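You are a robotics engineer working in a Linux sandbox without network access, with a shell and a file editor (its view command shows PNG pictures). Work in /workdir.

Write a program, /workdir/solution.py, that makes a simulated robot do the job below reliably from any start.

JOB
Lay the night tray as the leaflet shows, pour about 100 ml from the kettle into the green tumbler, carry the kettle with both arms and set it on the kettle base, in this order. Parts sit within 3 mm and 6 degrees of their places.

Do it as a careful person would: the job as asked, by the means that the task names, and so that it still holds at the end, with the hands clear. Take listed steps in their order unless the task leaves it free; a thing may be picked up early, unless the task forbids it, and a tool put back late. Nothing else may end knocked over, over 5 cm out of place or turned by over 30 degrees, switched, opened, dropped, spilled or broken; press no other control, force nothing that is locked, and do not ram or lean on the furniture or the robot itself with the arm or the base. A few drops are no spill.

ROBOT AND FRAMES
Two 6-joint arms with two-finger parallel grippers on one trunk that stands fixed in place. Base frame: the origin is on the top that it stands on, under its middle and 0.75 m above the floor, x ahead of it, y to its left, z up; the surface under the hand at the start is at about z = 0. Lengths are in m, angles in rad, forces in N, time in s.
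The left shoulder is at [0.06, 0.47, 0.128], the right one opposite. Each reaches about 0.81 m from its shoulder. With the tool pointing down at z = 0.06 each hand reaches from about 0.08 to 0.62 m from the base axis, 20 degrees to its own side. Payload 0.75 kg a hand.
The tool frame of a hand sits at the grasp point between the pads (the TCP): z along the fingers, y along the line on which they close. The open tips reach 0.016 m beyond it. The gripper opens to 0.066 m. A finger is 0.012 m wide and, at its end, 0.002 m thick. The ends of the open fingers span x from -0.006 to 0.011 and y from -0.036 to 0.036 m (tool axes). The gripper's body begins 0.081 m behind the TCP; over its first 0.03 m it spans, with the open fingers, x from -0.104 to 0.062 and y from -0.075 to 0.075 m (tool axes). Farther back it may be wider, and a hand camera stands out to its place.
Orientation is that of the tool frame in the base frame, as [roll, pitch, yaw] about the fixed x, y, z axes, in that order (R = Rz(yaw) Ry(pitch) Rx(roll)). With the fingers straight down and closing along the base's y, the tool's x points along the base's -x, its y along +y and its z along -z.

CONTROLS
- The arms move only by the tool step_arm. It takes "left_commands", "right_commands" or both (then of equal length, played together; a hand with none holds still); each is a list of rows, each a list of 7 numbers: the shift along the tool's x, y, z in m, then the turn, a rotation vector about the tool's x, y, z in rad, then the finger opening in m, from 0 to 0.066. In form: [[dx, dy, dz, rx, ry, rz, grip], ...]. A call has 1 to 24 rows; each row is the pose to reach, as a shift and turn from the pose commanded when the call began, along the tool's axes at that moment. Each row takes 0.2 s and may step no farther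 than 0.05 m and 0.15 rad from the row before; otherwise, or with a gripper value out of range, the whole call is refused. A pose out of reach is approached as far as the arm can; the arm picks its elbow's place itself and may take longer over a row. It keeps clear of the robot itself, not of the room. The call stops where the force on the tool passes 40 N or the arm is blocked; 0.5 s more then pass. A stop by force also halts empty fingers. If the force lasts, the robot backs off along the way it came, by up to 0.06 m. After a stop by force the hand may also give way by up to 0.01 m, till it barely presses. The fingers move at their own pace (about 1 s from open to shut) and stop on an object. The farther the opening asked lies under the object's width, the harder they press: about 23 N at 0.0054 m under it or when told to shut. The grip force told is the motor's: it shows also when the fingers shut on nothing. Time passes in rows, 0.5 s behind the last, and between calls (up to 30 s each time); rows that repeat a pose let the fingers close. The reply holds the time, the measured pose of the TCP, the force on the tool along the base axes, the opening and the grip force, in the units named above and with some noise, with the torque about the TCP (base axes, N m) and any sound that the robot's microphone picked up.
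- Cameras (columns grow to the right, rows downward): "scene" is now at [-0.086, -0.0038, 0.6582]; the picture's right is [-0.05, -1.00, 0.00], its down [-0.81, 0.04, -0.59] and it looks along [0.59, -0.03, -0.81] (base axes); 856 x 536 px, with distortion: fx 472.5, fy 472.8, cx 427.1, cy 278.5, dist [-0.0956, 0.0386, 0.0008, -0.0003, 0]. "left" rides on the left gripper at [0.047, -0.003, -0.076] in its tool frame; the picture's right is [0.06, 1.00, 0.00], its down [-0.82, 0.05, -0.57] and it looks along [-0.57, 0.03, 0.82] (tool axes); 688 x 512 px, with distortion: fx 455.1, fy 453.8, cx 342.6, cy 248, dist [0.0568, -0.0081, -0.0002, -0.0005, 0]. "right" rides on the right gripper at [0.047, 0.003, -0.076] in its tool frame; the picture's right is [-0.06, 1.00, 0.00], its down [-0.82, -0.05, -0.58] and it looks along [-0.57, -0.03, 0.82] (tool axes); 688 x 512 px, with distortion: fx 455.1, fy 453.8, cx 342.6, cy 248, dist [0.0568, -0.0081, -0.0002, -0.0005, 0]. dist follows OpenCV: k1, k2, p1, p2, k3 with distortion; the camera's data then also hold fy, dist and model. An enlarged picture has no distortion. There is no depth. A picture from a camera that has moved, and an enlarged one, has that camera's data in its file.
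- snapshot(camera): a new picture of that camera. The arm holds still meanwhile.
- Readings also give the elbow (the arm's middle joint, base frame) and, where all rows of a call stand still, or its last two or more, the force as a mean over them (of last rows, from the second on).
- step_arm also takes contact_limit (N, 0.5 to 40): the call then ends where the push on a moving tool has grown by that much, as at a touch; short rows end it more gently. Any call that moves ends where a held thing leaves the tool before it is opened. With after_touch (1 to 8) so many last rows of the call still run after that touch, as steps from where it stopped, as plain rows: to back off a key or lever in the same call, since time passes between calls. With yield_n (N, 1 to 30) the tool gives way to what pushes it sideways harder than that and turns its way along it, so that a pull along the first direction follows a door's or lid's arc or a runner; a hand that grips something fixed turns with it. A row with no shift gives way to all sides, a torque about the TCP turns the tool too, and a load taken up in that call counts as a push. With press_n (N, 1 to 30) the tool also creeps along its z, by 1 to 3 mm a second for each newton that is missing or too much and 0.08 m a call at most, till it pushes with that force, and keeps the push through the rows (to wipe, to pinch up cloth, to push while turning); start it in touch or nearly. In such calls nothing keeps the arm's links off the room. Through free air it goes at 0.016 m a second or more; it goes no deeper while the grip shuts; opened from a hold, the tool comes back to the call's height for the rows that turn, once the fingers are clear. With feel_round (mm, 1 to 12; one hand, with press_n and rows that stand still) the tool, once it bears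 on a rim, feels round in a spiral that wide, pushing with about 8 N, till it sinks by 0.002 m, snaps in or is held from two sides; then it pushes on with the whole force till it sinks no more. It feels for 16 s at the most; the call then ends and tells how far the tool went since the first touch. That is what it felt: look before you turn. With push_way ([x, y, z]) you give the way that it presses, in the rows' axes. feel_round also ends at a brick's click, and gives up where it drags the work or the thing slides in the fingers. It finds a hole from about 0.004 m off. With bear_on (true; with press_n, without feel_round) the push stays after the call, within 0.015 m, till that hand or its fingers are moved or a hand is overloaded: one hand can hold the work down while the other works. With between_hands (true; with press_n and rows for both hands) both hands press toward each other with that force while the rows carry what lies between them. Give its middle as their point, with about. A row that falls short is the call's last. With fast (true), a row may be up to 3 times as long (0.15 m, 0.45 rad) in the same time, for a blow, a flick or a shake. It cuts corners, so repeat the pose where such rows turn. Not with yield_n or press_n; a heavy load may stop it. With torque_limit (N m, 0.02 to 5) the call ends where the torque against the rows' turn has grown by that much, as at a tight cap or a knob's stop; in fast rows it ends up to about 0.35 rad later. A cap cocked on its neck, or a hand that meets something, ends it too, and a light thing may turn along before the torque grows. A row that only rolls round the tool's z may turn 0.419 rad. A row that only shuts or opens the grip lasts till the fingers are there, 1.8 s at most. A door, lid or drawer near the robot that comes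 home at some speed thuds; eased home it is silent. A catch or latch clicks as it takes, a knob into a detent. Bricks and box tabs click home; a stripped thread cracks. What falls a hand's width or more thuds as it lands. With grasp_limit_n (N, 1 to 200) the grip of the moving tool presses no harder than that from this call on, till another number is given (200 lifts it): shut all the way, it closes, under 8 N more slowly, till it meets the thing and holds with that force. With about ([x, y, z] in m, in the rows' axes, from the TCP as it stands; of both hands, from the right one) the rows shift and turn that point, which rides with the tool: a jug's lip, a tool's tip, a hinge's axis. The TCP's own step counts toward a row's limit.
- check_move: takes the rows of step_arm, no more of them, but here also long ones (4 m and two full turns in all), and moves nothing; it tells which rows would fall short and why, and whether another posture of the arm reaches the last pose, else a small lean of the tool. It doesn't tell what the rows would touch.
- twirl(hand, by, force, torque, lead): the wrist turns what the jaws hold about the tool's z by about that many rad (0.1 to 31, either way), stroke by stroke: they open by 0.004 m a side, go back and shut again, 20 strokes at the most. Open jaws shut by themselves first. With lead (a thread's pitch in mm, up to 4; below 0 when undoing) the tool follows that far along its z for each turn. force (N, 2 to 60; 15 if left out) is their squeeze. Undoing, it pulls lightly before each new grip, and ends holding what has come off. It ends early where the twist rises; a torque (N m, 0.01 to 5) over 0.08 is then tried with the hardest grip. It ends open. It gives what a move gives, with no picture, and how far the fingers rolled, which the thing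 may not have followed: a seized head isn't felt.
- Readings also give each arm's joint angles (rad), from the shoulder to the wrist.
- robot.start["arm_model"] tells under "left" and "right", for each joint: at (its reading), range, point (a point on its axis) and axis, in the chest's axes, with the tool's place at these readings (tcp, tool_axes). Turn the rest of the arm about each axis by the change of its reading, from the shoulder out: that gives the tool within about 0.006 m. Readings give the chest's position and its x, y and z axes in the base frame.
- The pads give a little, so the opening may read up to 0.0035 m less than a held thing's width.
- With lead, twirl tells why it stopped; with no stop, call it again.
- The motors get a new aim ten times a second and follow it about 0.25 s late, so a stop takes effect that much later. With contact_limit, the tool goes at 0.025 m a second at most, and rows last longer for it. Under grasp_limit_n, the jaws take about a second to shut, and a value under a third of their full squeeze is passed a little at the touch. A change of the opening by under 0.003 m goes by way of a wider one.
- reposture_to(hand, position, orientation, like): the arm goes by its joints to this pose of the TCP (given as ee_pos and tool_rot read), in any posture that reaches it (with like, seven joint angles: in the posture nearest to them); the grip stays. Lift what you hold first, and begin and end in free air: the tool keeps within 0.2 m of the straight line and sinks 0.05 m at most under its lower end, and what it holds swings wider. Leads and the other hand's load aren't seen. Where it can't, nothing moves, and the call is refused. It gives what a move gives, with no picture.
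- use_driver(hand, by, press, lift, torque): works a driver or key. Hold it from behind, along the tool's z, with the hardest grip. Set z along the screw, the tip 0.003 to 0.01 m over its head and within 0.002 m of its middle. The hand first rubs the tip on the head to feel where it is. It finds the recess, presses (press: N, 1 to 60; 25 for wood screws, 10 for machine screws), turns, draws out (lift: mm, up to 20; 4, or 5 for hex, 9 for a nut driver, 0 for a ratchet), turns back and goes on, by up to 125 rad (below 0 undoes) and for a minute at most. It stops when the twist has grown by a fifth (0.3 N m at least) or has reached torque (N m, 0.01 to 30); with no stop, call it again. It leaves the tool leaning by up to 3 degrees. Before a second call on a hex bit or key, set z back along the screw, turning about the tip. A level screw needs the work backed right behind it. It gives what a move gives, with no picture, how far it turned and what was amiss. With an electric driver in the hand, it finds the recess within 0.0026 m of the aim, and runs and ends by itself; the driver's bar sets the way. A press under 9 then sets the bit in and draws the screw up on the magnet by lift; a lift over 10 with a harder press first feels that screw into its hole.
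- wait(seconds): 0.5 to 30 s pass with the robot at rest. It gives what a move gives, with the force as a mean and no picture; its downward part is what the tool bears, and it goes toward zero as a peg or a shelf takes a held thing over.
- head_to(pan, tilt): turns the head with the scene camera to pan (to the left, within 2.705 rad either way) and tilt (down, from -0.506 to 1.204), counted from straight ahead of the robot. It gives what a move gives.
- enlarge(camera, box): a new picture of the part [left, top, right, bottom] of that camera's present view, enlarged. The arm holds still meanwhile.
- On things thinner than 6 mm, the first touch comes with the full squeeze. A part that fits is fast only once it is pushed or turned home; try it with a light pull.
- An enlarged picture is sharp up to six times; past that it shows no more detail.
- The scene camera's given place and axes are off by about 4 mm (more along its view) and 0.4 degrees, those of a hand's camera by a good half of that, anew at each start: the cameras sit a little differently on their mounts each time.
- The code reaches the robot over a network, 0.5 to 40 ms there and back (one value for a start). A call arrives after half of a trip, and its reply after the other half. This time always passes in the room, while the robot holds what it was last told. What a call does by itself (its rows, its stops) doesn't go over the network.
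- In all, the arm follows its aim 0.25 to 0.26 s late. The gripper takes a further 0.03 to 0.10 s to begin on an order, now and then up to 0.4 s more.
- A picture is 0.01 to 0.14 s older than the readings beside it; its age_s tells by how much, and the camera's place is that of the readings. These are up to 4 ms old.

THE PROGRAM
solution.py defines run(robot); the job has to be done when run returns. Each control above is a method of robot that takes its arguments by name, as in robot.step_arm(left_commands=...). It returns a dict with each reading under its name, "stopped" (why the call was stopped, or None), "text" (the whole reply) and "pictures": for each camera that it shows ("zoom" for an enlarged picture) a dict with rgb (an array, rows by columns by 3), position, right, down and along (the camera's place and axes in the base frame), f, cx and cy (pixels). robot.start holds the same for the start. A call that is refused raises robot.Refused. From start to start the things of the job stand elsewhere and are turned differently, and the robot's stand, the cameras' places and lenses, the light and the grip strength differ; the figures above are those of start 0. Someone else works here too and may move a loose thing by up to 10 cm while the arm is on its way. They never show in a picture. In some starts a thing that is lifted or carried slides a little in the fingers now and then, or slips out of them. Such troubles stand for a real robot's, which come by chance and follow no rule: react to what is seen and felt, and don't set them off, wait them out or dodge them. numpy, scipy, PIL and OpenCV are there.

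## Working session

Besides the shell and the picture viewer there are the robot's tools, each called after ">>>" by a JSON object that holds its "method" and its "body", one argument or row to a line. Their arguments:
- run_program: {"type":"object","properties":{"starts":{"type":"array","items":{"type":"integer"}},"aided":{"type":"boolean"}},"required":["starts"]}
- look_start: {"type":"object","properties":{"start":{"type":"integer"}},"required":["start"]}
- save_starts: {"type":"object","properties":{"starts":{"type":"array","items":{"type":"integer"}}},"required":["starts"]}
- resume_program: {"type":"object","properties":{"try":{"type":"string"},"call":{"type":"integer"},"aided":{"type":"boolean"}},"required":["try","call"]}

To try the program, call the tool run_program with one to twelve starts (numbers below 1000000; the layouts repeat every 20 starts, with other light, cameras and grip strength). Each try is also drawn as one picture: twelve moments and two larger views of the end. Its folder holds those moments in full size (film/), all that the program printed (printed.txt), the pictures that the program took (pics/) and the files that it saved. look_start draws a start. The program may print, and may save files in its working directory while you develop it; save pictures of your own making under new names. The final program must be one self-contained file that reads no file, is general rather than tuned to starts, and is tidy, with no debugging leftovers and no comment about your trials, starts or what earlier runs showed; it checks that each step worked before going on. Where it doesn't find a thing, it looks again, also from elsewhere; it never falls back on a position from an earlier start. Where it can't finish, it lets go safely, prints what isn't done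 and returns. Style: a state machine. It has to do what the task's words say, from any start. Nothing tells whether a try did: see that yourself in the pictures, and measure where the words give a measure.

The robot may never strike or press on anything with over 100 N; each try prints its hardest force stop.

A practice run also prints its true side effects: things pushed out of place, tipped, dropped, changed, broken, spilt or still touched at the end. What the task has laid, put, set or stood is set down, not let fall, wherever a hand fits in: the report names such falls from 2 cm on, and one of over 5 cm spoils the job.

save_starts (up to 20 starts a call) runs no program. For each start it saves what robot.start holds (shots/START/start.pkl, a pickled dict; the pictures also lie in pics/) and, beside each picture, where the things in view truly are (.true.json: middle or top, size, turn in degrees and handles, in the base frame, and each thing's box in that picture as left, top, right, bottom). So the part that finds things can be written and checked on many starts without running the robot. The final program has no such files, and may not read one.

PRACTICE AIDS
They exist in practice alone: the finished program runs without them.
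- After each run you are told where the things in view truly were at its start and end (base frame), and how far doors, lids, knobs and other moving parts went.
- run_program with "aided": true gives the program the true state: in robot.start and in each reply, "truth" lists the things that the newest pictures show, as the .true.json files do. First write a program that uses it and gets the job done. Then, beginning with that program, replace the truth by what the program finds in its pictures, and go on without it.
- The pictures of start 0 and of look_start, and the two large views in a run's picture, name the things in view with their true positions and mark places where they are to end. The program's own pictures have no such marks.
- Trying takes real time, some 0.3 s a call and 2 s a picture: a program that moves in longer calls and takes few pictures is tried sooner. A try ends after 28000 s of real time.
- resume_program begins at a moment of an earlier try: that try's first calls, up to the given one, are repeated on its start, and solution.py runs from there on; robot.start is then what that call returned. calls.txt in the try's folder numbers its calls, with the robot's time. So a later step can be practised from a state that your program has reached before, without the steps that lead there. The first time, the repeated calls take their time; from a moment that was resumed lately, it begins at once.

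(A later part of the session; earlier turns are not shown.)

```bash
cd /workdir; cat src/c_shapes.py src/d_vision.py
```

```text
# ---------------------------------------------------------------------------------- shapes

class Shape:
    """The edges of a body, as rows: place, way, the normals of both faces, length, and 1 for a line
    that shows wherever it is in sight or 0 for one that shows only as part of the outline."""

    def __init__(self, *rows):
        rows = np.vstack(rows)
        self.points, self.ways, self.first, self.second = (rows[:, k:k + 3] for k in (0, 3, 6, 9))
        self.lengths, self.drawn = rows[:, 12], rows[:, 13] > 0
        self.middle = (self.points.min(0) + self.points.max(0)) / 2
        self.size = norm(self.points - self.middle).max()

    def shown(self, eye):
        """Which edge points show from this place."""
        sight = unit(eye - self.points)
        first, second = dot(self.first, sight), dot(self.second, sight)
        return np.flatnonzero((first * second < 0) | (self.drawn & (np.maximum(first, second) > 0.15)))


def edge(start, end, first, second, drawn=True, spacing=3 * MM):
    count = max(1, round(norm(end - start) / spacing))
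    places = start + (np.arange(count)[:, None] + 0.5) / count * (end - start)
    return np.c_[places, np.tile(np.r_[unit(end - start), first, second, norm(end - start) / count, drawn], (count, 1))]


def moved(rows, pose):
    return np.c_[placed(pose, rows[:, :3]), turned(pose, rows[:, 3:12].reshape(-1, 3)).reshape(-1, 9), rows[:, 12:]]


def oblong(length, width, x=0, y=0, steps=1):
    """Corners (mm) of a rectangle, and the ways they move as it swells; with steps it swells round."""
    corners = np.array([(x + a * length / 2, y + b * width / 2, 0) for a, b in ((1, 1), (-1, 1), (-1, -1), (1, -1))])
    if steps == 1:
        return corners, circle(4) * math.sqrt(2)
    angle = (np.arange(4)[:, None] + np.linspace(0, 1, steps)).ravel() * math.pi / 2
    return np.repeat(corners, steps, 0), np.stack([np.cos(angle), np.sin(angle), 0 * angle], -1)


def disc(x=0, y=0):
    return np.tile([x, y, 0.0], (48, 1)), circle(48)


def skin(rings, drawn, spacing=3 * MM, is_recess=False):
    """The edges of a surface that joins rings of corner points."""
    around = np.roll(rings, -1, 1) - rings
    faces = unit(np.cross(around[:-1] + around[1:], np.diff(rings, axis=0)))
    axes = unit(np.cross(rings, around).sum(1))[:, None] + 0 * rings
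    layers = [axes[0], *faces, faces[-1]] if is_recess else [-axes[0], *faces, axes[-1]]
    rows = []
    for j, k in np.ndindex(rings.shape[:2]):
        rows.append(edge(rings[j, k], rings[j, k] + around[j, k], layers[j][k], layers[j + 1][k], drawn[j], spacing))
        if j and not is_recess:
            sides = faces[j - 1, k - 1], faces[j - 1, k]
            rows.append(edge(rings[j - 1, k], rings[j, k], *sides, dot(*sides) < 0.75, spacing))
    return np.vstack(rows)


def loft(outline, profile, spacing=3 * MM):
    """The edges of an outline that is swollen by each (swell, height, drawn) of a profile in turn.
    A profile that runs downward makes a recess."""
    corners, ways = outline
    rings = np.array([corners + swell * ways + z * Z for swell, z, _ in profile]) * MM
    return skin(rings, [drawn for _, _, drawn in profile], spacing, profile[0][1] > profile[-1][1])


def stripe(corners, normal, spacing=3 * MM):
    """A line through corners (mm) on a face."""
    return np.vstack([edge(mm(*a), mm(*b), normal, normal, True, spacing) for a, b in zip(corners, corners[1:])])


def holder_cheek(side):
    """One half of the card holder, without the edges that lie deep in the slot."""
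    section = np.array([(0, 0, 0), (12, 0, 0), (12, 29.8, 0), (3.7, 29.8, 0), (1.6, 26.8, 0), (1.6, 13, 0)])
    rows = loft((section, 0 * section), [(0, -30, 1), (0, 30, 1)])
    rows = moved(rows, spin(Z, math.pi * side) @ frame(np.zeros(3), X, Z))
    x, y, z = np.abs(rows[:, :3]).T / MM
    return rows[(y > 1.7) | (z > 26.7) | ((x > 29.9) & ((z > 13) | (z < 0.1)))]


def card_shape():
    """The card and its printed border. Its short corners count more: seen edge on, only they tell where it is."""
    slab = loft(oblong(70.3, 2), [(0, 0, 1), (0, 60, 1)])
    return Shape(slab, *5 * [slab[np.abs(slab[:, 4]) > 0.9]], *(
        stripe([(-x, side, 4), (-x, side, z), (x, side, z), (x, side, 4)], side * Y)
        for side in (-1, 1) for x, z in ((31.8, 55.8), (32.6, 56.6))))


def handle_rings(course):
    """Oval rings along a course of (x, z, thickness, width) in mm."""
    course = np.array(course) * MM
    middles = np.c_[course[:, 0], 0 * course[:, 0], course[:, 1]]
    oval = np.sign(circle(16)) * np.abs(circle(16)) ** 0.75
    return np.array([placed(frame(middle, way, Y), oval * [thickness / 2, width / 2, 0])
                     for middle, way, (thickness, width) in zip(middles, np.gradient(middles, axis=0), course[:, 2:])])


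RECESS = [(0, 15, 1), (0, 5, 1)]
TRAY_SHAPE = Shape(
    loft(oblong(226, 96, steps=5), [(12, 0, 0), (12, 15, 1)], 8 * MM),
    loft(disc(-75, 0), [(27.2, 15, 1), (27.2, 5, 1)]), loft(disc(85, 26), [(20.8, 15, 1), (20.8, 5, 1)]),
    loft(oblong(45.7, 45.7, 8, 24), RECESS, 5 * MM), loft(oblong(61.3, 25.3, 50, -35), RECESS, 5 * MM))
BOARD_SHAPE = Shape(loft(oblong(250, 130, steps=5), [(10, 0, 0), (10, 8, 1)], 8 * MM))
LEAFLET_SHAPE = Shape(stripe([(-210, -98, 0), (210, -98, 0), (210, 45, 265), (-210, 45, 265), (-210, -98, 0)],
                             unit(mm(0, -265, 143)), 10 * MM))
HOLDER_SHAPE = Shape(holder_cheek(0), holder_cheek(1))
CARD_SHAPE = card_shape()
TIN_SHAPE = Shape(loft(oblong(37, 37, steps=4), [(1.5, 0, 0), (3.2, 0.8, 0), (4, 2.5, 0), (4, 52.6, 1), (4, 59.8, 0),
                                                 (3.4, 61.2, 0), (2, 61.8, 0)]))
JAR_SHAPE = Shape(loft(disc(), [(17, 0, 0), (20, 3, 0), (20, 13.2, 1), (20, 27.4, 1), (20, 36, 1), (20, 44.3, 0),
                                (19, 45.3, 1)]))
TUMBLER_SHAPE = Shape(loft(disc(), [(26, 0, 1), (29.3, 110, 1)]),  # the short normal shows the inner rim from above only
                      stripe(np.r_[circle(48), circle(48)[:1]] * 26.6 + 110 * Z, 0.25 * Z))

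# The kettle's frame lies on the desk under its axis when it stands on its base; x points to the handle.
KETTLE_WALL = [(78.5, 26, 0), (78.5, 26.5, 1), (78, 60, 0), (74.5, 100, 0), (66, 140, 0), (57, 175, 0), (54, 188, 0),
               (53, 189, 0)]
HANDLE_COURSE = [(60, 190, 23, 41), (82, 189.5, 23, 40), (100, 184, 24, 38), (112, 171, 24, 36), (118.3, 150, 23, 35),
                 (119.7, 127, 23, 34), (118, 100, 22, 33), (112.7, 78.5, 22, 33), (104.3, 60, 22, 32), (93, 47, 22, 31)]
SPOUT = mm(-77.5, 0, 179.5)


def kettle_shape():
    """The steel wall (not where the handle's black spine covers it), the lid, the handle and the spout."""
    wall = loft(disc(), KETTLE_WALL, 8 * MM)[48:]
    lid = loft(disc(), [(50, 189, 1), (50, 188, 0)], 8 * MM)[:48]
    return Shape(wall[(wall[:, 0] < 0.04) | (np.abs(wall[:, 2] - 0.107) > 0.078)], lid,
                 skin(handle_rings(HANDLE_COURSE), [0] * 10, 5 * MM)[16:-16],
                 stripe([(-50, -21, 181), SPOUT / MM, (-50, 21, 181)], Z))


KETTLE_SHAPE = kettle_shape()
BASE_SHAPE = Shape(loft(disc(), [(82, 0, 0), (83, 4, 0), (83, 10, 0), (79, 15, 0)], 8 * MM))
# ---------------------------------------------------------------------------------- pictures

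class View:
    """A picture, the pose of its camera, and the parts of it that the robot or anything else hides."""

    def __init__(self, picture, arm=None):
        self.rgb = np.asarray(picture["rgb"], np.float32)
        self.focal = np.array([picture["f"], picture.get("fy", picture["f"])])
        self.centre = np.array([picture["cx"], picture["cy"]])
        self.lens = np.array(picture.get("dist", np.zeros(5)), float)
        self.pose = camera_pose(picture)
        self.arm = arm
        self.slack = 0.0  # how far the camera may be from where it is thought to be
        self.hidden = self.robot = np.zeros(self.rgb.shape[:2], np.uint8)
        self.blurs = {}
        self.desk_tint = np.zeros(3)

    def project(self, points):
        local = placed(inverse(self.pose), points)
        x, y = (local[..., k] / np.maximum(local[..., 2], 0.005) for k in (0, 1))
        k1, k2, p1, p2, k3 = self.lens
        r = np.minimum(x * x + y * y, 2.0)
        swell = 1 + r * (k1 + r * (k2 + r * k3))
        return np.stack([x * swell + 2 * p1 * x * y + p2 * (r + 2 * x * x),
                         y * swell + 2 * p2 * x * y + p1 * (r + 2 * y * y)], -1) * self.focal + self.centre

    def rays(self, pixels):
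        plain = ((np.asarray(pixels, float) - self.centre) / self.focal).reshape(-1, 1, 2)
        plain = cv2.undistortPoints(plain, np.eye(3), self.lens)[:, 0]
        return turned(self.pose, np.c_[plain, np.ones(len(plain))])

    def on_level(self, pixels, z):
        rays, eye = self.rays(pixels), origin(self.pose)
        return eye + rays * (z - eye[2]) / np.minimum(rays[:, 2:], -0.01)

    def grain(self, points):
        """The width of a pixel at these points."""
        return placed(inverse(self.pose), points)[..., 2] / self.focal[0]

    def cover(self, points, margin=0.0, mask=None):
        """Marks in a mask what lies behind the convex hull of the points."""
        mask = np.zeros_like(self.robot) if mask is None else mask
        points = points[self.grain(points) * self.focal[0] > 0.008]
        if len(points) > 2:
            hull = cv2.convexHull(self.project(points).clip(-4000, 4000).astype(np.int32))
            cv2.fillConvexPoly(mask, hull, 1)
            cv2.polylines(mask, [hull], True, 1, int(np.clip(2 * margin / self.grain(points).max(), 1, 200)))
        return mask

    def hide(self, points, margin=0.002):
        self.cover(points, margin, self.hidden)

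    def in_sight(self, pixels):
        u, v = np.rint(pixels).astype(int).T
        height, width = self.hidden.shape
        inside = (u > 2) & (u < width - 3) & (v > 2) & (v < height - 3)
        return inside & (self.hidden[v.clip(0, height - 1), u.clip(0, width - 1)] == 0)

    def sample(self, pixels, blur):
        blur = round(2 * blur) / 2
        if blur not in self.blurs:
            self.blurs[blur] = cv2.GaussianBlur(self.rgb, (0, 0), blur)
        pixels = pixels.astype(np.float32)
        return cv2.remap(self.blurs[blur], pixels[..., 0], pixels[..., 1], cv2.INTER_LINEAR,
                         borderMode=cv2.BORDER_REPLICATE)

    def tints(self, pixels):
        red, green, blue = np.moveaxis(np.log(self.sample(pixels, 1.0) + 4), -1, 0)
        return np.stack([red - green, blue - green, green], -1) - self.desk_tint

    def outline(self, shape, pose):
        """The shape's edge points that face the camera: places, pixels, normals in the picture, lengths."""
        chosen = shape.shown(placed(inverse(pose), origin(self.pose)))
        points = placed(pose, shape.points[chosen])
        pixels = self.project(points)
        along = (self.project(points + 1e-4 * turned(pose, shape.ways[chosen])) - pixels) / 1e-4
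        lengths = shape.lengths[chosen] * np.minimum(norm(along) * self.grain(points), 1)
        return points, pixels, unit(along[:, ::-1] * [-1, 1]), lengths

    def steps(self, pixels, normals, reach):
        """The three clearest steps in colour across each pixel: how far off they are, and how clear (0 to 1)."""
        stride = max(0.5, reach / 16)
        offsets = np.arange(-18, 19) * stride
        across = pixels[:, None] + normals[:, None] * offsets[:, None]
        beside = (normals[:, ::-1] * [-1, 1])[:, None] * max(1.5, 2 * stride)
        colours = sum(self.sample(across + k * beside, max(0.8, 0.8 * stride)) for k in (-1, 0, 1)) / 3
        rise = norm(colours[:, 2:] - colours[:, :-2]) / (2 * math.sqrt(stride))
        before, here, after = rise[:, :-2], rise[:, 1:-1], rise[:, 2:]
        peaks = np.where((here > before) & (here >= after), here, 0)
        exact = offsets[2:-2] + 0.5 * stride * (before - after) / np.minimum(before - 2 * here + after, -1e-6)
        clear = peaks / (colours[:, 2:-2].mean(-1) + 25)
        best = np.argsort(-clear, 1)[:, :3]
        clear = np.take_along_axis(clear, best, 1)
        return np.take_along_axis(exact, best, 1), clear ** 2 / (clear ** 2 + 0.02 ** 2 + (0.3 * clear[:, :1]) ** 2)


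class Match:
    """A shape's pose, fitted to its edges in one view or more.

    spread says how far (m, rad) the pose may lie from the guess, about the shape's middle and along the
    axes. Edge points under the floor are left out. The first of the reaches is how far edges are sought.
    The state holds the shift and turn from the guess, and a shift for each view."""

    def __init__(self, shape, guess, views, spread, reaches, floor, axes, state=None):
        self.shape, self.views, self.floor = shape, views, floor
        self.state = np.zeros(6 + 3 * len(views)) if state is None else state
        self.pose = about(placed(guess, shape.middle), twist(self.state[:6])) @ guess
        spreads = np.r_[np.broadcast_to(spread[0], 3), np.broadcast_to(spread[1], 3),
                        np.repeat([view.slack + 1e-6 for view in views], 3)]
        self.prior = np.diag(spreads ** -2.0)
        basis = np.kron(np.eye(2), axes[:3, :3])
        self.prior[:6, :6] = basis @ self.prior[:6, :6] @ basis.T
        self.quality = self.worth = self.seen = 0.0
        self.information = np.zeros((6, 6))
        for reach in reaches:
            sightings = [self.sight(k, reach) for k in range(len(views))]
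            sightings = [sighting for sighting in sightings if sighting]
            if not sightings:
                break
            self.improve(*map(np.concatenate, zip(*sightings)), reach)

    def merit(self):
        return self.quality - 0.004 * self.state @ self.prior @ self.state

    def jolted(self, random):
        """A state near this one, from which to fit anew."""
        return self.state + 0.6 * np.linalg.solve(np.linalg.cholesky(self.prior).T, random.normal(size=len(self.state)))

    def pose_in(self, k):
        """The pose as view k has it."""
        return shift(self.state[6 + 3 * k:9 + 3 * k]) @ self.pose

    def anchor_views(self):
        """Moves the cameras so that all views agree on the shape's place."""
        for view, offset in zip(self.views, self.state[6:].reshape(-1, 3)):
            view.pose, view.slack = shift(-offset) @ view.pose, min(view.slack, 0.0004)

    def sight(self, k, reach):
        """How each edge point in view k moves with the state, and where edges lie across it (m)."""
        view, pose = self.views[k], self.pose_in(k)
        outline = view.outline(self.shape, pose)
        keep = view.in_sight(outline[1]) & (outline[0][:, 2] > self.floor) & (view.grain(outline[0]) > 0)
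        if keep.sum() < 8:
            return None
        points, pixels, normals, lengths = (values[keep] for values in outline)
        grain = view.grain(points)
        offsets, clear = view.steps(pixels, normals, reach / np.median(grain))
        pull = np.stack([dot(view.project(points + 1e-4 * axis) - pixels, normals) for axis in (X, Y, Z)], -1)
        pull *= grain[:, None] / 1e-4
        slopes = np.zeros((len(points), len(self.state)))
        slopes[:, :3] = slopes[:, 6 + 3 * k:9 + 3 * k] = pull
        slopes[:, 3:6] = np.cross(points - placed(pose, self.shape.middle), pull)
        return slopes, offsets * grain[:, None], clear, lengths, np.hypot(0.45 * grain, 0.0002)

    def improve(self, slopes, offsets, clear, lengths, noise, reach):
        change = np.zeros(len(self.state))
        for width in np.geomspace(0.6 * reach, 0.2 * reach, 7):
            width = np.maximum(width, 1.5 * noise)
            votes = clear / (1 + ((offsets - (slopes @ change)[:, None]) / width[:, None]) ** 2) ** 2
            best = np.arange(len(votes)), votes.argmax(1)
            weights = votes[best] * lengths / 0.006 / np.maximum(noise, 0.3 * width) ** 2
            normal = slopes.T @ (slopes * weights[:, None])
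            change = np.linalg.solve(normal + self.prior, slopes.T @ (weights * offsets[best]) - self.prior @ self.state)
        self.state += change
        self.pose = about(placed(self.pose, self.shape.middle), twist(change[:6])) @ self.pose
        self.information = normal[:6, :6]
        misses = (offsets - (slopes @ change)[:, None]) / (2.5 * noise[:, None])
        self.seen = lengths.sum()
        self.quality = (clear * np.exp(-misses ** 2)).max(1) @ lengths / max(self.seen, 2.5 * self.shape.size)


def search(view, shape, poses, reach, floor=-1.0):
    """Slides each pose at its height to where its edges fit the picture best; gives the poses, best first."""
    grain = float(view.grain(placed(poses[0], shape.middle)))
    scale = min(1.0, grain / max(0.0012, shape.size / 45))
    small = cv2.resize(view.rgb, None, fx=scale, fy=scale, interpolation=cv2.INTER_AREA)
    small = cv2.GaussianBlur(np.log(small + 25), (0, 0), 0.7)
    du, dv = (cv2.Sobel(small, -1, *order, scale=0.125) for order in ((1, 0), (0, 1)))
    hidden = cv2.resize(view.hidden, small.shape[1::-1], interpolation=cv2.INTER_NEAREST) > 0
    whole, maps = (du ** 2 + dv ** 2).sum(-1), []
    for angle in np.arange(8) * math.pi / 8:
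        part = ((du * math.cos(angle) + dv * math.sin(angle)) ** 2).sum(-1)
        clear = (part / (whole + 0.03 ** 2)) ** 2
        clear = cv2.GaussianBlur(clear, (0, 0), 1.0) - 0.5 * cv2.blur(clear, (15, 15))
        maps.append(np.where(hidden, 0.1, clear))
    span = math.ceil(reach * scale / grain)
    padded = np.pad(np.array(maps, np.float32), [(0, 0)] + 2 * [(2 * span + 1, 2 * span + 1)], constant_values=0.1)
    windows = np.lib.stride_tricks.sliding_window_view(padded, (2 * span + 1, 2 * span + 1), (1, 2))
    found = []
    for pose in poses:
        points, pixels, normals, lengths = view.outline(shape, pose)
        u, v = (np.rint((pixels + 0.5) * scale - 0.5).astype(int) + span + 1).clip(0, np.array(windows.shape[2:0:-1]) - 1).T
        lengths = lengths * (points[:, 2] > floor)
        scores = np.tensordot(lengths / (lengths.sum() + 1e-9), windows[np.rint(heading(normals) * 8 / math.pi).astype(int) % 8, v, u], 1)
        slide = (np.array(np.unravel_index(scores.argmax(), scores.shape))[::-1] - span) / scale
        middle = placed(pose, shape.middle)
        found.append((scores.max(), shift(view.on_level(view.project(middle) + slide, middle[2])[0] - middle) @ pose))
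    return [pose for _, pose in sorted(found, key=lambda pair: -pair[0])]
```

```bash
cd /workdir; cat src/e_things.py src/f_eyes.py
```

```text
# ---------------------------------------------------------------------------------- the things

RACK = shift(mm(85, 40, 8))


def yaws(last, step, first=0):
    return spin(Z, np.arange(first, last, step) * DEG)


def combined(first, second):
    return (np.array(first)[:, None] @ np.array(second)[None]).reshape(-1, 4, 4)


def grasp(height, pitch, yaw, aside=0):
    """A tool pose in a part's frame: from above, closing along y, and pitched about that line."""
    return spin(Z, yaw * DEG) @ frame(mm(aside, 0, height), -Z, Y) @ spin(Y, pitch * DEG)


class Thing:
    """Something to be found; its stances are the ways it may be turned.

    Its coats are (lowest height in mm, tint, spread), from the bottom up. A tint is log(red / green),
    log(blue / green) and log(green), counted from the desk's."""

    looseness = ([0.006, 0.006, 0.001], [0.002, 0.002, 0.06])  # how far a fit may move and turn it

    def __init__(self, name, shape, solids, coats, stances, is_flat=False):
        self.name, self.shape, self.body, self.stances, self.is_flat = name, shape, solids, stances, is_flat
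        self.coat_heights, self.tints, self.spreads = map(np.array, zip(*coats))
        self.points = np.vstack([solid.points(0.02) for solid in solids])
        self.pose = None

    def solids(self):
        return [] if self.pose is None else [solid.at(self.pose) for solid in self.body]

    def middle(self):
        return placed(self.pose, self.shape.middle)

    def likeness(self, tints, coat):
        return np.exp(-0.5 * norm((tints - self.tints[coat]) / self.spreads[coat]) ** 2)

    def resting(self, spot, stances):
        """Poses on the desk with the middle over a spot."""
        return shift((spot - placed(stances, self.shape.middle)) * [1, 1, 0]) @ stances


class Part(Thing):
    """A thing that belongs on the tray.

    place: its pose on the tray; turns: the turns that leave it the same; grasps: (cost, tool pose);
    tip: the rotation vector that lowers one corner into its recess."""

    def __init__(self, name, shape, solid, coats, stances, place, turns, grasps, tip):
        super().__init__(name, shape, [solid], coats, stances)
        self.place, self.turns, self.tip = shift(mm(*place)), turns, np.array(tip) * DEG
        self.grasp_costs, self.grasps = map(np.array, zip(*grasps))
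        self.is_round, self.can_stand = solid.is_round, solid.high[1] > 0.005
        self.looseness = ([0.004, 0.004, 0.0005], 0.05) if self.can_stand else ([0.004, 0.004, 1e-5], 0.02)

    def resting(self, spot, stances):
        """Poses with the middle over a spot and the lowest point at the spot's height."""
        poses = super().resting(spot, stances)
        poses[:, 2, 3] += spot[2] - placed(poses, self.shape.points)[..., 2].min(1)
        return poses

    def either_way(self, pose):
        """The pose, and for a part that lies on its side also the one with its ends changed over."""
        is_lying = abs(pose[2, 2]) < 0.6
        return about(placed(pose, self.shape.middle), yaws(360, 180 if is_lying else 360)) @ pose

    def width(self, grasp):
        """What the fingers close on."""
        return norm(2 * self.body[0].high[:2] * grasp[..., :2, 1])

    def opening(self, grasp):
        return np.minimum(self.width(grasp) + 0.017, OPEN)

    def distrust(self, grasp):
        """Makes a grasp that has led to trouble dearer than its like."""
        self.grasp_costs = self.grasp_costs + is_near(self.grasps, grasp, 0.01, 8 * DEG)

    def only(self, chosen, pose):
        """This part at a pose, with only the chosen grasps."""
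        part = copy.copy(self)
        part.pose, part.grasps, part.grasp_costs = pose, self.grasps[chosen], self.grasp_costs[chosen]
        return part

    def ways_in(self, seat):
        """For each corner, poses that lead into a recess: tipped above it, that corner dipped in, then against
        the walls, upright, and pressed home."""
        ways = []
        for tip in self.tip * [(1, 1, 0), (-1, -1, 0), (1, -1, 0), (-1, 1, 0)]:
            toward = unit(np.cross(tip, Z)) if self.is_round else np.sign(np.cross(tip, Z))
            tipped, upright = about(toward * self.body[0].high, spin(tip)), np.eye(4)
            steps = (-2.5, 18, tipped), (-2.5, 6.3, tipped), (2, 6.3, tipped), (1.6, 4, upright), (0.6, -2.5, upright)
            ways.append([seat @ shift((aside * toward + rise * Z) * MM) @ pose for aside, rise, pose in steps])
        return np.array(ways)

    @staticmethod
    def wiggle(seat):
        """Poses that work a part home which has caught in its recess."""
        steps = [(0.002 * way, angle) for way in circle(4) for angle in (2.5, 2.5, -2.5, -2.5)] + [(0 * X, 0)]
        return np.array([seat @ shift(aside - 0.001 * Z) @ spin(Z, angle * DEG) for aside, angle in steps])


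def is_near(pose, other, distance=0.0027, angle=5.5 * DEG):
    way = untwist(inverse(other) @ pose)
    return (norm(way[..., :3]) < distance) & (norm(way[..., 3:]) < angle)


def pitched(height, pitches, cost=0.0, yaw=0):
    """Grasps at one height, pitched either way."""
    return [(cost, grasp(height, pitch, yaw)) for pitch in sorted({*pitches, *-np.array(pitches)})]


def make_things():
    """The leaflet, the board, the tray, the kettle, and the parts in the leaflet's order."""
    level = [np.eye(4)]
    leaning = level + [spin(way, angle * DEG) for angle, count in ((11, 6), (22, 10)) for way in circle(count)]
    fallen, inverted = [spin(Y, math.pi / 2)], [spin(Y, math.pi)]
    round_stances = np.concatenate([leaning, combined(yaws(360, 15), fallen), inverted])
    tin_stances = np.concatenate([combined(leaning + inverted, yaws(90, 10)), combined(yaws(360, 10), fallen)])
    rocked = level + [spin(axis, sign * angle * DEG) for axis, angle in ((X, 18), (Y, 11)) for sign in (-1, 1)]
    holder_stances = np.concatenate([combined(yaws(180, 9), rocked + inverted),
                                     combined(yaws(360, 10), [spin(X, math.pi / 2)] + fallen)])
    steep, flat = range(0, 61, 10), range(45, 151, 15)
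    card_grasps = [pair for yaw in (0, 180) for pair in pitched(46, steep[:4], 0.8, yaw) + pitched(46, range(40, 71, 10), 0, yaw)]
    card_grasps += [(1.5, grasp(46, side * pitch, yaw, 24 * side))
                    for yaw in (0, 180) for side in (-1, 1) for pitch in range(20, 71, 10)]
    leaves = [block(420, 60, 0, 301, y=30).at(shift(mm(0, -98, 0)) @ spin(X, -28.4 * DEG)), block(420, 76, 0, 240, y=58)]
    kettle_solids = [drum(84, 0, 85), drum(76, 85, 130), drum(68, 130, 170), drum(58, 170, 201),
                     block(30, 30, 150, 185, x=-63), block(75, 40, 165, 205, x=85), block(30, 36, 30, 180, x=118)]
    honey = (0.3, -0.7, -0.25), (0.11, 0.3, 0.45)
    return [
        Thing("leaflet", LEAFLET_SHAPE, leaves, [(0, (-0.11, 0.22, 0.85), (0.06, 0.08, 0.3))], yaws(-50, 4, -130)),
        Thing("board", BOARD_SHAPE, [block(270, 150, 0, 8), block(84, 18, 0, 22, 85, 40)],
              [(0, (-0.38, 0.41, 0.4), (0.08, 0.08, 0.4))], yaws(0, 4, -180), True),
        Thing("tray", TRAY_SHAPE, [block(250, 120, 0, 15)], [(0, (0.07, -0.2, 0.67), (0.06, 0.09, 0.3))],
              yaws(360, 4), True),
        Thing("kettle", KETTLE_SHAPE, kettle_solids, [(0, (-0.03, 0.0, -1.2), (0.12, 0.25, 0.6))], yaws(360, 10)),
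        Part("card holder", HOLDER_SHAPE, block(60, 24, 0, 30), [(0, (0.33, -0.1, -0.35), (0.11, 0.18, 0.6))],
             holder_stances, (50, -35, 5), yaws(360, 180),
             pitched(30, steep[:5]) + pitched(20, flat, 0.3) + pitched(17, flat, 1.0, 90), (-9, 4, 0)),
        Part("card", CARD_SHAPE, block(70, 2, 0, 60), [(0, (-0.15, 0.27, 0.45), (0.05, 0.07, 0.35))],
             yaws(-30, 5, -150), (50, -35, 18.6), yaws(360, 360),
             card_grasps, (0, 0, 0)),
        Part("tin", TIN_SHAPE, block(45, 45, 0, 62),
             [(0, (0.02, -0.75, 0.2), (0.07, 0.22, 0.5)), (52, (-0.12, 0.24, 0.85), (0.06, 0.12, 0.45))],
             tin_stances, (8, 24, 5), yaws(360, 90),
             pitched(46, steep) + pitched(34, flat, 0.2) + pitched(17, flat[1:6], 1.0), (-5, 5, 0)),
        Part("honey jar", JAR_SHAPE, drum(20, 0, 45), [(0, *honey), (36, (0.04, -0.45, 0.6), (0.07, 0.16, 0.5))],
             round_stances, (85, 26, 5), yaws(360, 15),
             pitched(34, steep) + pitched(25, flat, 0.3) + pitched(14, flat[2:5], 1.0), (0, 8, 0)),
        Part("tumbler", TUMBLER_SHAPE, drum(28.5, 0, 110), [(0, (-0.4, -0.12, -0.05), (0.13, 0.17, 0.5))],
             round_stances, (-75, 0, 5), yaws(360, 15),
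             pitched(88, steep[:5]) + pitched(62, flat, 0.3) + pitched(28, flat[3:], 0.6), (0, 7, 0))]

# ---------------------------------------------------------------------------------- looking

GOOD_FIT, SURE_FIT = 0.4, 0.65
LEAST_WORTH, SURE_WORTH = 0.22, 0.31
DESK = np.array([(x, y, 0.0) for x in np.arange(0.0, 0.63, 0.008) for y in np.arange(-0.5, 0.38, 0.008)])


class Eyes:
    """Takes pictures, and finds things in them."""

    def __init__(self, rig, things):
        self.rig, self.things = rig, things
        self.scene_error = np.eye(4)

    def look(self, arm=None, box=None):
        """A view from the head or from an arm's hand, or an enlarged part of it."""
        robot, camera = self.rig.robot, arm.side if arm else "scene"
        reply = robot.enlarge(camera=camera, box=box) if box else robot.snapshot(camera=camera)
        view = View(reply["pictures"]["zoom" if box else camera], arm)
        if arm:
            arm.refine(view.pose @ inverse(arm.mount))
            view.pose = arm.camera(arm.q)
        else:
            view.pose = view.pose @ self.scene_error
        for other in self.rig.arms:
            for points in other.hulls()[:2 if other is arm else None]:
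                view.hide(points, 0.002 if other is arm else 0.004)
        return view

    def overview(self, arm=None):
        """A view that knows the desk's tint."""
        view = self.look(arm)
        pixels = view.project(DESK[(np.abs(DESK[:, :2] - [0.32, 0]) < [0.22, 0.4]).all(1)])
        view.desk_tint = np.median(view.tints(pixels[None, view.in_sight(pixels)])[0], 0)
        return view

    def zoom(self, view, middle, radius):
        size = np.array(view.hidden.shape[::-1])
        half = size * np.clip(radius / view.grain(middle) / size[1], 1 / 12, 1 / 2)
        centre = np.clip(view.project(middle), half, size - half)
        enlarged = self.look(view.arm, np.rint(np.r_[centre - half, centre + half]).astype(int).tolist())
        enlarged.desk_tint = view.desk_tint
        return enlarged

    def others(self, thing):
        return [solid for other in self.things if other is not thing for solid in other.solids()]

    def clear_view(self, views, thing, pose):
        """Hides what stands before a thing at this pose; gives the height up to which it is sunk in something."""
        middle, others = placed(pose, thing.shape.middle), self.others(thing)
        for view in views:
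            view.hidden, eye = view.robot.copy(), origin(view.pose)
            for solid in others:
                corners = solid.points()
                if corners[:, 2].max() > 0.025 and (thing.is_flat or norm(corners.mean(0) - eye) < norm(middle - eye)):
                    view.hide(corners)
        foot = origin(pose) + 0.006 * Z
        return max([-1.0] + [solid.points()[:, 2].max() + 0.001 for solid in others if solid.distance(foot) < 0])

    def match(self, thing, guess, views, spread, reaches=(0.004, 0.003, 0.002, 0.001), axes=np.eye(4), retries=0):
        """The fit of a thing near a guess; retries get it past edges that only nearly fit."""
        fit = functools.partial(Match, thing.shape, guess, views, spread, reaches, self.clear_view(views, thing, guess), axes)
        found, random = fit(), np.random.default_rng(0)
        for _ in range(retries):
            found = max(found, fit(found.jolted(random)), key=Match.merit)
        return found

    def match_near(self, thing, view, spot, reach, tries=8):
        """The best fit of a thing that rests within reach of a spot."""
        poses = thing.resting(spot * [1, 1, 0] + 0.004 * Z, thing.stances)
        guesses = search(view, thing.shape, poses, reach, self.clear_view([view], thing, poses[0]))
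        return self.best_of(thing, view, guesses[:tries])

    def best_of(self, thing, view, guesses, retries=0):
        """The best fit from any of the guesses, judged by edges and colours."""
        fits = []
        for guess in guesses:
            if isinstance(thing, Part):
                found = self.match(thing, guess, [view], ([0.005, 0.005, 0.002], 0.12), retries=retries)
                found.pose = self.come_to_rest(thing, found.pose, view)
            else:
                found = self.match(thing, guess, [view], thing.looseness, (0.012, 0.006, 0.003, 0.0015))
            found.worth = found.quality * (0.3 + self.colour_fit(thing, view, found.pose))
            fits.append(found)
        return max(fits, key=lambda found: found.worth)

    def measure(self, thing, view, spot):
        """Like match_near, and tries whether a part rather leans a little, or lies the other way round."""
        found = self.match_near(thing, view, spot, 0.025)
        if isinstance(thing, Part) and found.quality > 0.7 * GOOD_FIT:
            nudges = about(thing.shape.middle, spin([0 * X, X, -X, Y, -Y], 9 * DEG))
            found = self.best_of(thing, view, combined(thing.either_way(found.pose), nudges), 6)
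        return found

    @staticmethod
    def colour_fit(thing, view, pose):
        """How well the colours at a pose suit a thing (0 to 1)."""
        outside = thing.points + 0.005 * unit(placed(inverse(pose), origin(view.pose)) - thing.points)
        points = thing.points[clearance(outside[:, None], thing.body) > 0.001]
        pixels = view.project(placed(pose, 0.88 * points + 0.12 * thing.shape.middle))
        coats = np.searchsorted(thing.coat_heights[1:] * MM, points[:, 2])
        seen = view.in_sight(pixels)
        return thing.likeness(view.tints(pixels[None])[0], coats) @ seen / (seen.sum() + 1)

    def come_to_rest(self, part, pose, view):
        """One view leaves the distance open: slides a part along the line of sight until something bears it."""
        ray = placed(pose, part.shape.middle) - origin(view.pose)
        rises = np.arange(20) * MM - placed(pose, part.shape.points)[:, 2].min()
        poses = shift(np.outer(rises / ray[2], ray)) @ pose
        floors = [thing.solids()[0] for thing in self.things if thing.is_flat and thing.pose is not None]
        first = (clearance(placed(poses, part.shape.points), floors) > -0.002).argmax()
        return poses[first + 2 * (first > 0)]

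    def confirm(self, thing, view):
        """The fit of a thing that still is where it was last seen, else None."""
        if thing.pose is None:
            return None
        found = self.match(thing, thing.pose, [view], thing.looseness, (0.004, 0.002, 0.001))
        return found if found.quality > GOOD_FIT and is_near(found.pose, thing.pose, 0.005, 7 * DEG) else None

    def match_seated(self, part, seat, view):
        """The fit of a part that sits in its recess; a card may have slid along its slot."""
        if part.can_stand:
            return self.match(part, seat, [view], (0.0005, 0.012), (0.002, 0.001))
        guesses = [seat @ shift(mm(x, 0, 0)) @ spin(X, angle * DEG) for x in range(-15, 16, 3) for angle in (-4, -2, 0, 2, 4)]
        spread = [0.002, 0.0007, 0.0003], [0.015, 0.005, 0.005]
        return max((self.match(part, guess, [view], spread, (0.002, 0.001), seat) for guess in guesses),
                   key=lambda found: found.quality)

    def likely_spots(self, thing, view, coat, count=6):
        """The free spots on the desk over which one of a thing's colours shows most."""
        height, width = view.robot.shape
        alike = thing.likeness(view.tints(np.dstack(np.meshgrid(range(width), range(height)))), coat) * (view.robot == 0)
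        eye, spots = origin(view.pose), DESK + thing.shape.middle[2] * Z
        alike = cv2.GaussianBlur(alike, (0, 0), 0.3 * thing.shape.size * view.focal[0] / eye[2])
        pixels = view.project(spots)
        u, v = np.rint(pixels).astype(int).clip(0, [width - 1, height - 1]).T
        view.hidden = view.robot
        sight_lines = spots[:, None] + unit(eye - spots)[:, None] * np.arange(0, 0.25, 0.04)[:, None]
        scores = alike[v, u] * view.in_sight(pixels) * (clearance(sight_lines, self.others(thing) + TRUNK[2:]) > 0)
        scores[clearance(DESK[:, None] + 0.012 * Z, self.others(thing)) < 0.002] *= 0.3
        found = []
        while len(found) < count and scores.max() > 0.02:
            found.append(DESK[scores.argmax()])
            scores[norm(DESK - found[-1]) < thing.shape.size] = 0
        return found

    def candidates(self, thing, view):
        """Places where the view seems to show a thing, the likeliest first."""
        spots = [spot for coat in range(len(thing.tints)) for spot in self.likely_spots(thing, view, coat)]
        fits = [self.match_near(thing, view, spot, 0.7 * thing.shape.size, 4) for spot in spots]
        middles = []
        for found in sorted(fits, key=lambda found: -found.worth):
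            middle = placed(found.pose, thing.shape.middle)
            if all(norm(middle - other) > 0.02 for other in middles):
                middles.append(middle)
        return middles[:3]

    def find(self, thing, view):
        """Measures a thing in enlarged pictures: first where it was, then wherever the view seems to show it."""
        radius, best = thing.shape.size + 0.025, None
        if thing.pose is not None:
            best = self.confirm(thing, self.zoom(view, thing.middle(), radius))
        if not best:
            last, thing.pose, fits = [] if thing.pose is None else [thing.middle()], None, []
            for middle in last + self.candidates(thing, view):
                fits.append(self.measure(thing, self.zoom(view, middle, radius), middle))
                if fits[-1].worth > SURE_WORTH:
                    break
            fits = [found for found in fits if found.quality > GOOD_FIT and found.worth > LEAST_WORTH]
            best = max(fits, key=lambda found: found.worth, default=None)
        if best:
            thing.pose = best.pose
        return best

    def level_head(self, tray, view):
        """Corrects the head's camera so that the tray lies flat on the desk."""
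        view = self.zoom(view, tray.middle(), tray.shape.size + 0.025)
        seen = self.match(tray, tray.pose, [view], (0.01, 0.02), (0.005, 0.003, 0.0015, 0.001)).pose
        tray.pose = standing(seen)
        self.scene_error = self.scene_error @ inverse(view.pose) @ tray.pose @ inverse(seen) @ view.pose

    def match_from_afar(self, tray, view):
        """The fit of the tray in the picture of a hand that may be centimetres from where it is read."""
        guesses = about(tray.middle(), yaws(7, 3, -6)) @ tray.pose
        guesses = [tray.pose] + search(view, tray.shape, guesses, 0.05, self.clear_view([view], tray, tray.pose))[:3]
        fits = [self.match(tray, guess, [view], (0.02, 0.06), (0.016, 0.01, 0.006, 0.003, 0.002, 0.001)) for guess in guesses]
        return max(fits, key=lambda found: found.quality)

    def match_resting(self, part, guess, view, play, retries=12):
        """The fit of a part in a hand's picture. A card is seen edge on: only its height tells how far off it is."""
        spread = ([play, play, 0.5 * play], 0.06) if part.can_stand else ([play, play, 1e-5], [0.05, 1e-4, 0.04])
        return self.match(part, guess, [view], spread, axes=spin(Z, heading(guess[:3, 0])), retries=retries)

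    def match_before_hand(self, part, view, head):
        """The fit of a part that the hand is about to take; the head could not well tell how far off it is."""
        poses = part.either_way(part.pose) if len(part.tints) == 1 else [part.pose]
        sight = unit(part.middle() - origin(head.pose)) * [1, 1, part.can_stand]
        guesses = [*combined(shift(np.outer(mm(0, 7, -7), sight)), poses),
                   *search(view, part.shape, poses, 0.012, self.clear_view([view], part, part.pose))]
        return max((self.match_resting(part, guess, view, 0.004) for guess in guesses), key=lambda found:
                   found.quality - 5 * norm(placed(found.pose, part.shape.middle) - part.middle()))

    def match_held(self, part, arm, views):
        """The fit of a part between the fingers, where it may have slid down or swung."""
        tool = axes = arm.tool()
        spread, swings = ([0.004, 0.001, 0.004], [0.015, 0.08, 0.015]), (0, -8, 8, -17, 17, -28, 28, -42, 42)
        if not part.can_stand:  # the fingers hide a card from the head, and the hand sees only how far it has sunk
            views, axes, spread, swings = views[:1], part.pose, ([1e-5, 0.0005, 0.003], [0.005, 1e-4, 0.005]), (0,)
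        found = self.match(part, part.pose, views, spread, axes=axes, retries=8)
        if found.quality < SURE_FIT + 0.05:
            guesses = [shift(mm(0, 0, -drop)) @ about(origin(tool), spin(tool[:3, 1], angle * DEG)) @ part.pose
                       for angle in swings for drop in (0, 5, 10, 15, 21, -5)]
            guesses.sort(key=lambda guess: -self.match(part, guess, views, spread, (0.004,), axes).quality)
            other = max((self.match(part, guess, views, spread, axes=axes, retries=4) for guess in guesses[:6]),
                        key=lambda other: other.quality)
            if other.quality > found.quality + 0.06 and other.seen > 0.7 * found.seen:
                found = other
        return found
```

```bash
cd /workdir; cat src/g_planner.py src/h_calibration.py src/j_water.py
```

```text
# ---------------------------------------------------------------------------------- planning

BACK_OFF, LIFT = 0.055, 0.04
STAGE_COST, EASY = 1.5, 3.0
ROLLS = np.array([0, -12, 12, -24, 24]) * DEG  # a part that is pinched this much askew rights itself
# The sides and the back of the desk hold the room's own things; hands and arms keep out of there.
CLUTTER = [Solid(mm(150, -900, 0), mm(700, -360, 81)), Solid(mm(450, -900, 0), mm(700, -570, 215)),
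           Solid(mm(310, 250, 0), mm(700, 900, 102)), Solid(mm(310, 350, 0), mm(700, 900, 210)),
           Solid(mm(620, -900, 0), mm(900, 900, 900))]
FREE_DESK = np.array([(x, y, 0) for x in np.arange(0.1, 0.41, 0.025) for y in np.arange(-0.28, 0.21, 0.025)])
DETOURS = np.array([(aside, inward, up) for up in (0, 0.03, 0.07, 0.12, 0.19, 0.28)
                    for aside, inward in ((0, 0), (0, 0.06), (0, 0.13), (0.07, 0.02), (-0.07, 0.02))][1:])

MEETING_POSES = shift([(x, y, 0.1) for x in (0.25, 0.32) for y in (-0.08, 0, 0.08)]) @ spin(Z, -math.pi / 2)

Move = collections.namedtuple("Move", "cost arm start grasp roll goal is_final")


def hand_down(arm, x, side, z, pitch=0):
    return arm.solve(frame(np.array([x, -side * arm.sign, z]), -Z, Y) @ spin(Y, pitch * DEG))[0]


def parked(arm):
    return hand_down(arm, 0.22, 0.38, 0.33)


class Planner:
    """Chooses grasps and ways that keep clear of all that is known to be there."""

    def __init__(self, rig, things):
        self.rig, self.things = rig, things

    def obstacles(self, arm=None, leave_out=()):
        solids = [solid for thing in self.things if thing not in leave_out for solid in thing.solids()]
        return solids + TRUNK + [solid for other in self.rig.arms if arm and other is not arm for solid in other.solids()]

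    def route(self, arm, goal, held=None):
        """Postures that lead to a goal by the joints: straight if that is free, else by way of others."""
        tips = finger_points(arm.width)
        if held:
            tips = np.vstack([tips, placed(inverse(arm.tool()) @ held.pose, held.points)])
        solids = self.obstacles(arm, [held]) + CLUTTER[-1:]
        nodes = [arm.aim, goal, parked(arm)]
        for tool in arm.tool(np.array(nodes[:2])):
            inward = frame(np.zeros(3), Z, (origin(arm.shoulder) - origin(tool)) * [1, 1, 0])
            q, room = arm.solve(shift(turned(inward, DETOURS)) @ tool)
            nodes += list(q[room > 0])
        nodes = np.array(nodes)
        tcps, gaps = origin(arm.tool(nodes)), arm.gaps(nodes, tips, solids, CLUTTER)
        lengths = np.abs(nodes[:, None] - nodes).max(-1) + 3 * norm(tcps[:, None] - tcps) + 0.15

        @functools.cache
        def least_gap(a, b):
            share = np.linspace(0, 1, 2 + int(lengths[a, b] / 0.06))[:, None]
            return arm.gaps(nodes[a] + share * (nodes[b] - nodes[a]), tips, solids, CLUTTER).min()

        for margin in (0.045, 0.025, 0.012, 0.005):
            needs = np.minimum(margin, np.r_[gaps[:2] - 0.003, np.full(len(nodes) - 2, margin)])
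            open_legs = lengths * np.outer(gaps > needs, gaps > needs)
            for _ in range(250):
                onward = dijkstra(open_legs, indices=1, return_predecessors=True)[1]
                if onward[0] < 0:
                    break
                way = [0]
                while way[-1] != 1:
                    way.append(onward[way[-1]])
                legs = sorted(zip(way, way[1:]), key=lambda leg: gaps[list(leg)].min())
                closed = next(((a, b) for a, b in legs if least_gap(a, b) < min(needs[a], needs[b])), None)
                if not closed:
                    return nodes[way[1:]]
                open_legs[closed] = open_legs[closed[::-1]] = 0
        raise Trouble(f"no free way for the {arm.side} arm")

    @staticmethod
    def costs(arm, part, poses, grasps, solids, rolls=(0.0,)):
        """How awkward it is to take or leave a part with each grasp, as [pose or roll, turn, grasp]."""
        tools = np.array(poses)[:, None, None] @ part.turns[:, None] @ grasps @ spin(X, rolls)[:, None, None]
        costs = np.full(tools.shape[:3], np.inf)
        chosen = (tools[..., 2, 2] < -0.2) & (np.abs(tools[..., 2, 1]) < (0.45 if len(poses) == 1 else 0.1))
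        tools = tools[chosen]
        q, room = arm.solve(np.array([tools, tools @ shift(-0.4 * BACK_OFF * Z), tools @ shift(-BACK_OFF * Z),
                                      shift(LIFT * Z) @ tools]))
        room = np.minimum(room.min(0), 0.6 - np.abs(q - q[0]).max((0, 2)))
        chosen[chosen], tools, q, room = room > 0, tools[room > 0], q[:, room > 0], room[room > 0]
        if len(tools):
            tips = np.array([finger_points(opening) for opening in part.opening(grasps)])[chosen.nonzero()[2]]
            gaps = arm.gaps(q, tips, solids, CLUTTER).min(0)
            cost = (0.06 / (room + 0.05) + 0.004 / gaps + 2.5 * (1 + tools[:, 2, 2]) + 4 * tools[:, 2, 1] ** 2
                    + 0.03 * q[0, :, 5] ** 2 + 0.4 * (clearance(placed(tools, tips), CLUTTER) < 0))
            costs[chosen] = np.where(gaps > 0.0015, cost, np.inf)
        return costs

    @staticmethod
    def stages(part, solids):
        """Poses on free spots of the desk where a part can be left and taken anew."""
        gaps = np.minimum(clearance(FREE_DESK[:, None] + 0.004 * Z, solids + CLUTTER) - part.shape.size, 0.05)
        spots = []
        while len(spots) < 8 and gaps.max() > 0.012:
            spots.append(FREE_DESK[(gaps - 0.1 * norm(FREE_DESK - [0.25, 0, 0])).argmax()])
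            gaps[norm(FREE_DESK - spots[-1]) < 0.08] = -1
        stances = yaws(360 / len(part.turns), 30)
        if lean(part.pose) > 45 * DEG:
            stances = np.concatenate([stances, combined(yaws(360, 45), [spin(X, math.pi / 2)])])
        return [pose for spot in spots for pose in part.resting(spot, stances)]

    def next_move(self, part, seat, others):
        """The part and its next move; or, if others hem it in, one of them and its move out of the way."""
        move = self.move(part, seat)
        crowds = (crowd for count in (1, 2, 3) for crowd in itertools.combinations(others, count))
        for crowd in () if move else crowds:
            if self.move(part, seat, leave_out=crowd):
                moves = [(other, self.move(other, None)) for other in crowd]
                if any(move for _, move in moves):
                    return min((pair for pair in moves if pair[1]), key=lambda pair: pair[1].cost)
        return part, move

    def move(self, part, seat, held=None, leave_out=()):
        """The next move toward a part's seat (with no seat: out of the way), or None.

        held is (arm, grasp) once the part is in a hand."""
        solids = {arm: self.obstacles(arm, [part, *leave_out]) for arm in self.rig.arms}
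        seats = [] if seat is None else [seat]
        move = self.best_move(part, seats, [], held, solids)
        if (not move or move.cost > EASY) and part.can_stand:
            move = self.best_move(part, seats, self.stages(part, self.obstacles(None, [part])), held, solids)
        elif seats and not move:
            move = self.pass_on(part, seat, held, solids)
        return move

    def pass_on(self, card, seat, held, solids):
        """The move by which one hand brings the card to where the other can take it over, or None."""
        plans = []
        for giver, pose in itertools.product(held[:1] if held else self.rig.arms, MEETING_POSES):
            by_near_end = card.only(giver.sign * card.grasps[:, 0, 3] > 0.01, card.pose)
            giving = self.best_move(by_near_end, [], [pose], held, {giver: solids[giver]})
            taking = giving and self.take_over(card, pose, seat, giver, giving.grasp)
            if taking:
                plans.append(giving._replace(cost=giving.cost + STAGE_COST + taking.cost))
        return min(plans, key=lambda move: move.cost, default=None)

    def take_over(self, card, pose, seat, giver, hold):
        """The other hand's move from the card's free end to its seat, or None."""
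        hand = np.vstack([finger_points(0.02), HAND_POINTS])
        is_free = clearance(placed(inverse(hold) @ card.grasps, hand), SHUT_HAND) > 0.01
        if not is_free.any():
            return None
        solids = {self.rig.other(giver): self.obstacles(None, [card])}
        return self.best_move(card.only(is_free, pose), [seat], [], None, solids)

    def best_move(self, part, seats, stages, held, solids):
        """The first move of the cheapest way to a seat; solids holds the obstacles for each arm that may help."""
        goals, best = seats + stages, None
        if not goals:
            return None
        tables = {arm: self.costs(arm, part, goals, part.grasps, solids[arm]) for arm in solids}
        table = np.hstack([costs.min(1) + part.grasp_costs / 2 for costs in tables.values()])
        to_come = np.r_[np.zeros(len(seats)), np.full(len(stages), np.inf if seats else 0.0)]
        for _ in range(2):
            to_come = np.minimum(to_come, STAGE_COST + (table + (table + to_come[:, None]).min(0)).min(1))
        for arm in held[:1] if held else solids:
            if held:
                grasps, taking, to_come = held[1][None], np.zeros((1, 1, 1)), np.minimum(to_come, 50)
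                leaving = self.costs(arm, part, goals, grasps, solids[arm])
            else:
                grasps, leaving, rolls = part.grasps, tables[arm], ROLLS if part.can_stand else ROLLS[:1]
                taking = self.costs(arm, part, [part.pose], grasps, solids[arm], rolls)
                taking += part.grasp_costs + 14 * rolls[:, None, None] ** 2
            total = taking.min((0, 1)) + leaving + to_come[:, None, None]
            goal, turn, chosen = np.unravel_index(total.argmin(), total.shape)
            roll, first_turn = np.unravel_index(taking[..., chosen].argmin(), taking.shape[:2])
            if total.min() < (best.cost if best else np.inf):
                best = Move(total.min(), arm, part.pose @ part.turns[first_turn], grasps[chosen], spin(X, ROLLS[roll]),
                            goals[goal] @ part.turns[turn], goal < len(seats))
        return best

# ---------------------------------------------------------------------------------- calibrating

ERROR_SPREADS = np.r_[np.full(6, 0.03), np.full(3, 0.007), np.full(3, 0.008), 0.002, 0.002, 0.004, np.full(3, 0.004)]
SIGHT_NOISE = np.r_[np.full(3, 0.0003), np.full(3, 0.0015)]


def camera_slopes(arm, q, point):
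    """How a point that rides with the hand's camera shifts and turns with each of the arm's errors."""
    back = inverse(arm.camera(q))
    motions = [about(-point, arm.camera(q, arm.errors + 1e-5 * nudge) @ back) for nudge in np.eye(18)]
    return np.stack([untwist(motion) / 1e-5 for motion in motions], -1)


def viewpoints(arm, planner, point, count=6):
    """Postures from which pictures of a point tell the most about an arm's errors."""
    random = np.random.default_rng(0)
    ways = unit(random.normal(0, 0.55, (2500, 3)) * [1, 1, 0] - Z)
    cameras = frame(point - ways * random.uniform(0.2, 0.36, (2500, 1)), ways, random.normal(size=(2500, 3)) * [1, 1, 0])
    q, room = arm.solve(cameras @ spin(X, -0.2) @ inverse(arm.mount))
    q = q[(room > 0.12) & (arm.tool(q)[:, 2, 2] < -0.4)][:400]
    solids = planner.obstacles(arm) + CLUTTER
    sight_lines = point + (origin(arm.camera(q)) - point)[:, None] * np.linspace(0.2, 1, 12)[:, None]
    q = q[(arm.gaps(q, finger_points(OPEN), solids) > 0.06) & (clearance(sight_lines, solids) > 0.015)]
    if len(q) < count:
        raise Trouble(f"the {arm.side} hand cannot get a view of the tray")
    slopes = camera_slopes(arm, q, point) / SIGHT_NOISE[:, None]
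    gains, known, chosen = np.swapaxes(slopes, 1, 2) @ slopes, np.diag(ERROR_SPREADS ** -2.0), [arm.aim]
    for _ in range(count):
        best = (np.linalg.slogdet(known + gains)[1] - 0.15 * np.abs(q - chosen[-1]).max(1)).argmax()
        known = known + gains[best]
        chosen.append(q[best])
    return chosen[1:]


def fit_errors(arm, sightings, point):
    """Sets an arm's errors from sightings: (joint readings, true pose of the camera, information).

    Gives the largest miss that is left."""
    q, cameras, information = map(np.array, zip(*sightings))
    weights = np.linalg.inv(np.linalg.inv(information + np.eye(6)) + np.diag(SIGHT_NOISE ** 2))
    prior = np.diag(ERROR_SPREADS ** -2.0)
    for _ in range(5):
        slopes, misses = camera_slopes(arm, q, point), untwist(about(-point, cameras @ inverse(arm.camera(q))))
        weighted = np.swapaxes(slopes, 1, 2) @ weights
        arm.errors = arm.errors + np.linalg.solve(
            (weighted @ slopes).sum(0) + prior, (weighted @ misses[..., None]).sum(0)[:, 0] - prior @ arm.errors)
    return norm(misses[:, :3]).max()

# ---------------------------------------------------------------------------------- the water

WANTED_ML, LEAST_ML = 100, 88
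FLOOR, BORE = 0.01, ([0, 0.11], [0.0232, 0.0266])  # inside the tumbler: its floor, and radius by height
LEVELS = np.arange(-45, 95) * MM  # the first water shows at the near side of the floor, as if it were lower
NO_WATER = LEVELS[0]


def millilitres(level):
    return max(0.0, math.pi * np.interp((FLOOR + level) / 2, *BORE) ** 2 * (level - FLOOR) * 1e6)


class Gauge:
    """Reads the water's level from the head: water makes the green tumbler bluer, up to its surface's far edge."""

    def __init__(self, eyes, overview, tumbler, kettle, level):
        self.eyes, self.overview, self.tumbler, self.kettle = eyes, overview, tumbler, kettle
        angles = heading(origin(tumbler.pose) - origin(overview.pose)) + np.linspace(-45, 45, 41) * DEG
        arc = np.stack([np.cos(angles), np.sin(angles), 0 * angles], -1)
        self.points = origin(tumbler.pose) + np.interp(LEVELS, *BORE)[:, None, None] * arc + LEVELS[:, None, None] * Z
        self.level_before, self.before = level, None

    def blueness(self):
        """A new picture's blueness on the far wall, as [level, place]; NaN where the wall is hidden."""
        view = self.eyes.zoom(self.overview, self.tumbler.middle(), 0.07)
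        view.hide(placed(self.kettle.pose, KETTLE_POINTS))
        pixels = view.project(self.points)
        _, green, blue = np.moveaxis(np.log(view.sample(pixels, 2.0) + 4), -1, 0)
        return np.where(view.in_sight(pixels.reshape(-1, 2)).reshape(green.shape), blue - green, np.nan)

    @staticmethod
    def shows_flow(first, second):
        """Whether two pictures with the kettle at rest differ as only running water makes them."""
        change = np.abs(second - first)[np.isfinite(second - first)]
        if change.size < 0.3 * first.size:
            raise Trouble("the tumbler is out of the head's sight")
        return (change > max(0.085, 16 * np.quantile(change, 0.25))).sum() > 15

    def level(self, blueness):
        """The height up to which most of the wall has become bluer; the narrow stream is left out."""
        wet = np.nan_to_num(np.clip((blueness - self.before) / 0.06, 0, 1) - 0.45, nan=-0.05)
        wet = median_filter(wet, (1, 11)).mean(1)
        above = LEVELS >= self.level_before
        return LEVELS[above][np.cumsum(wet[above]).argmax()]
```

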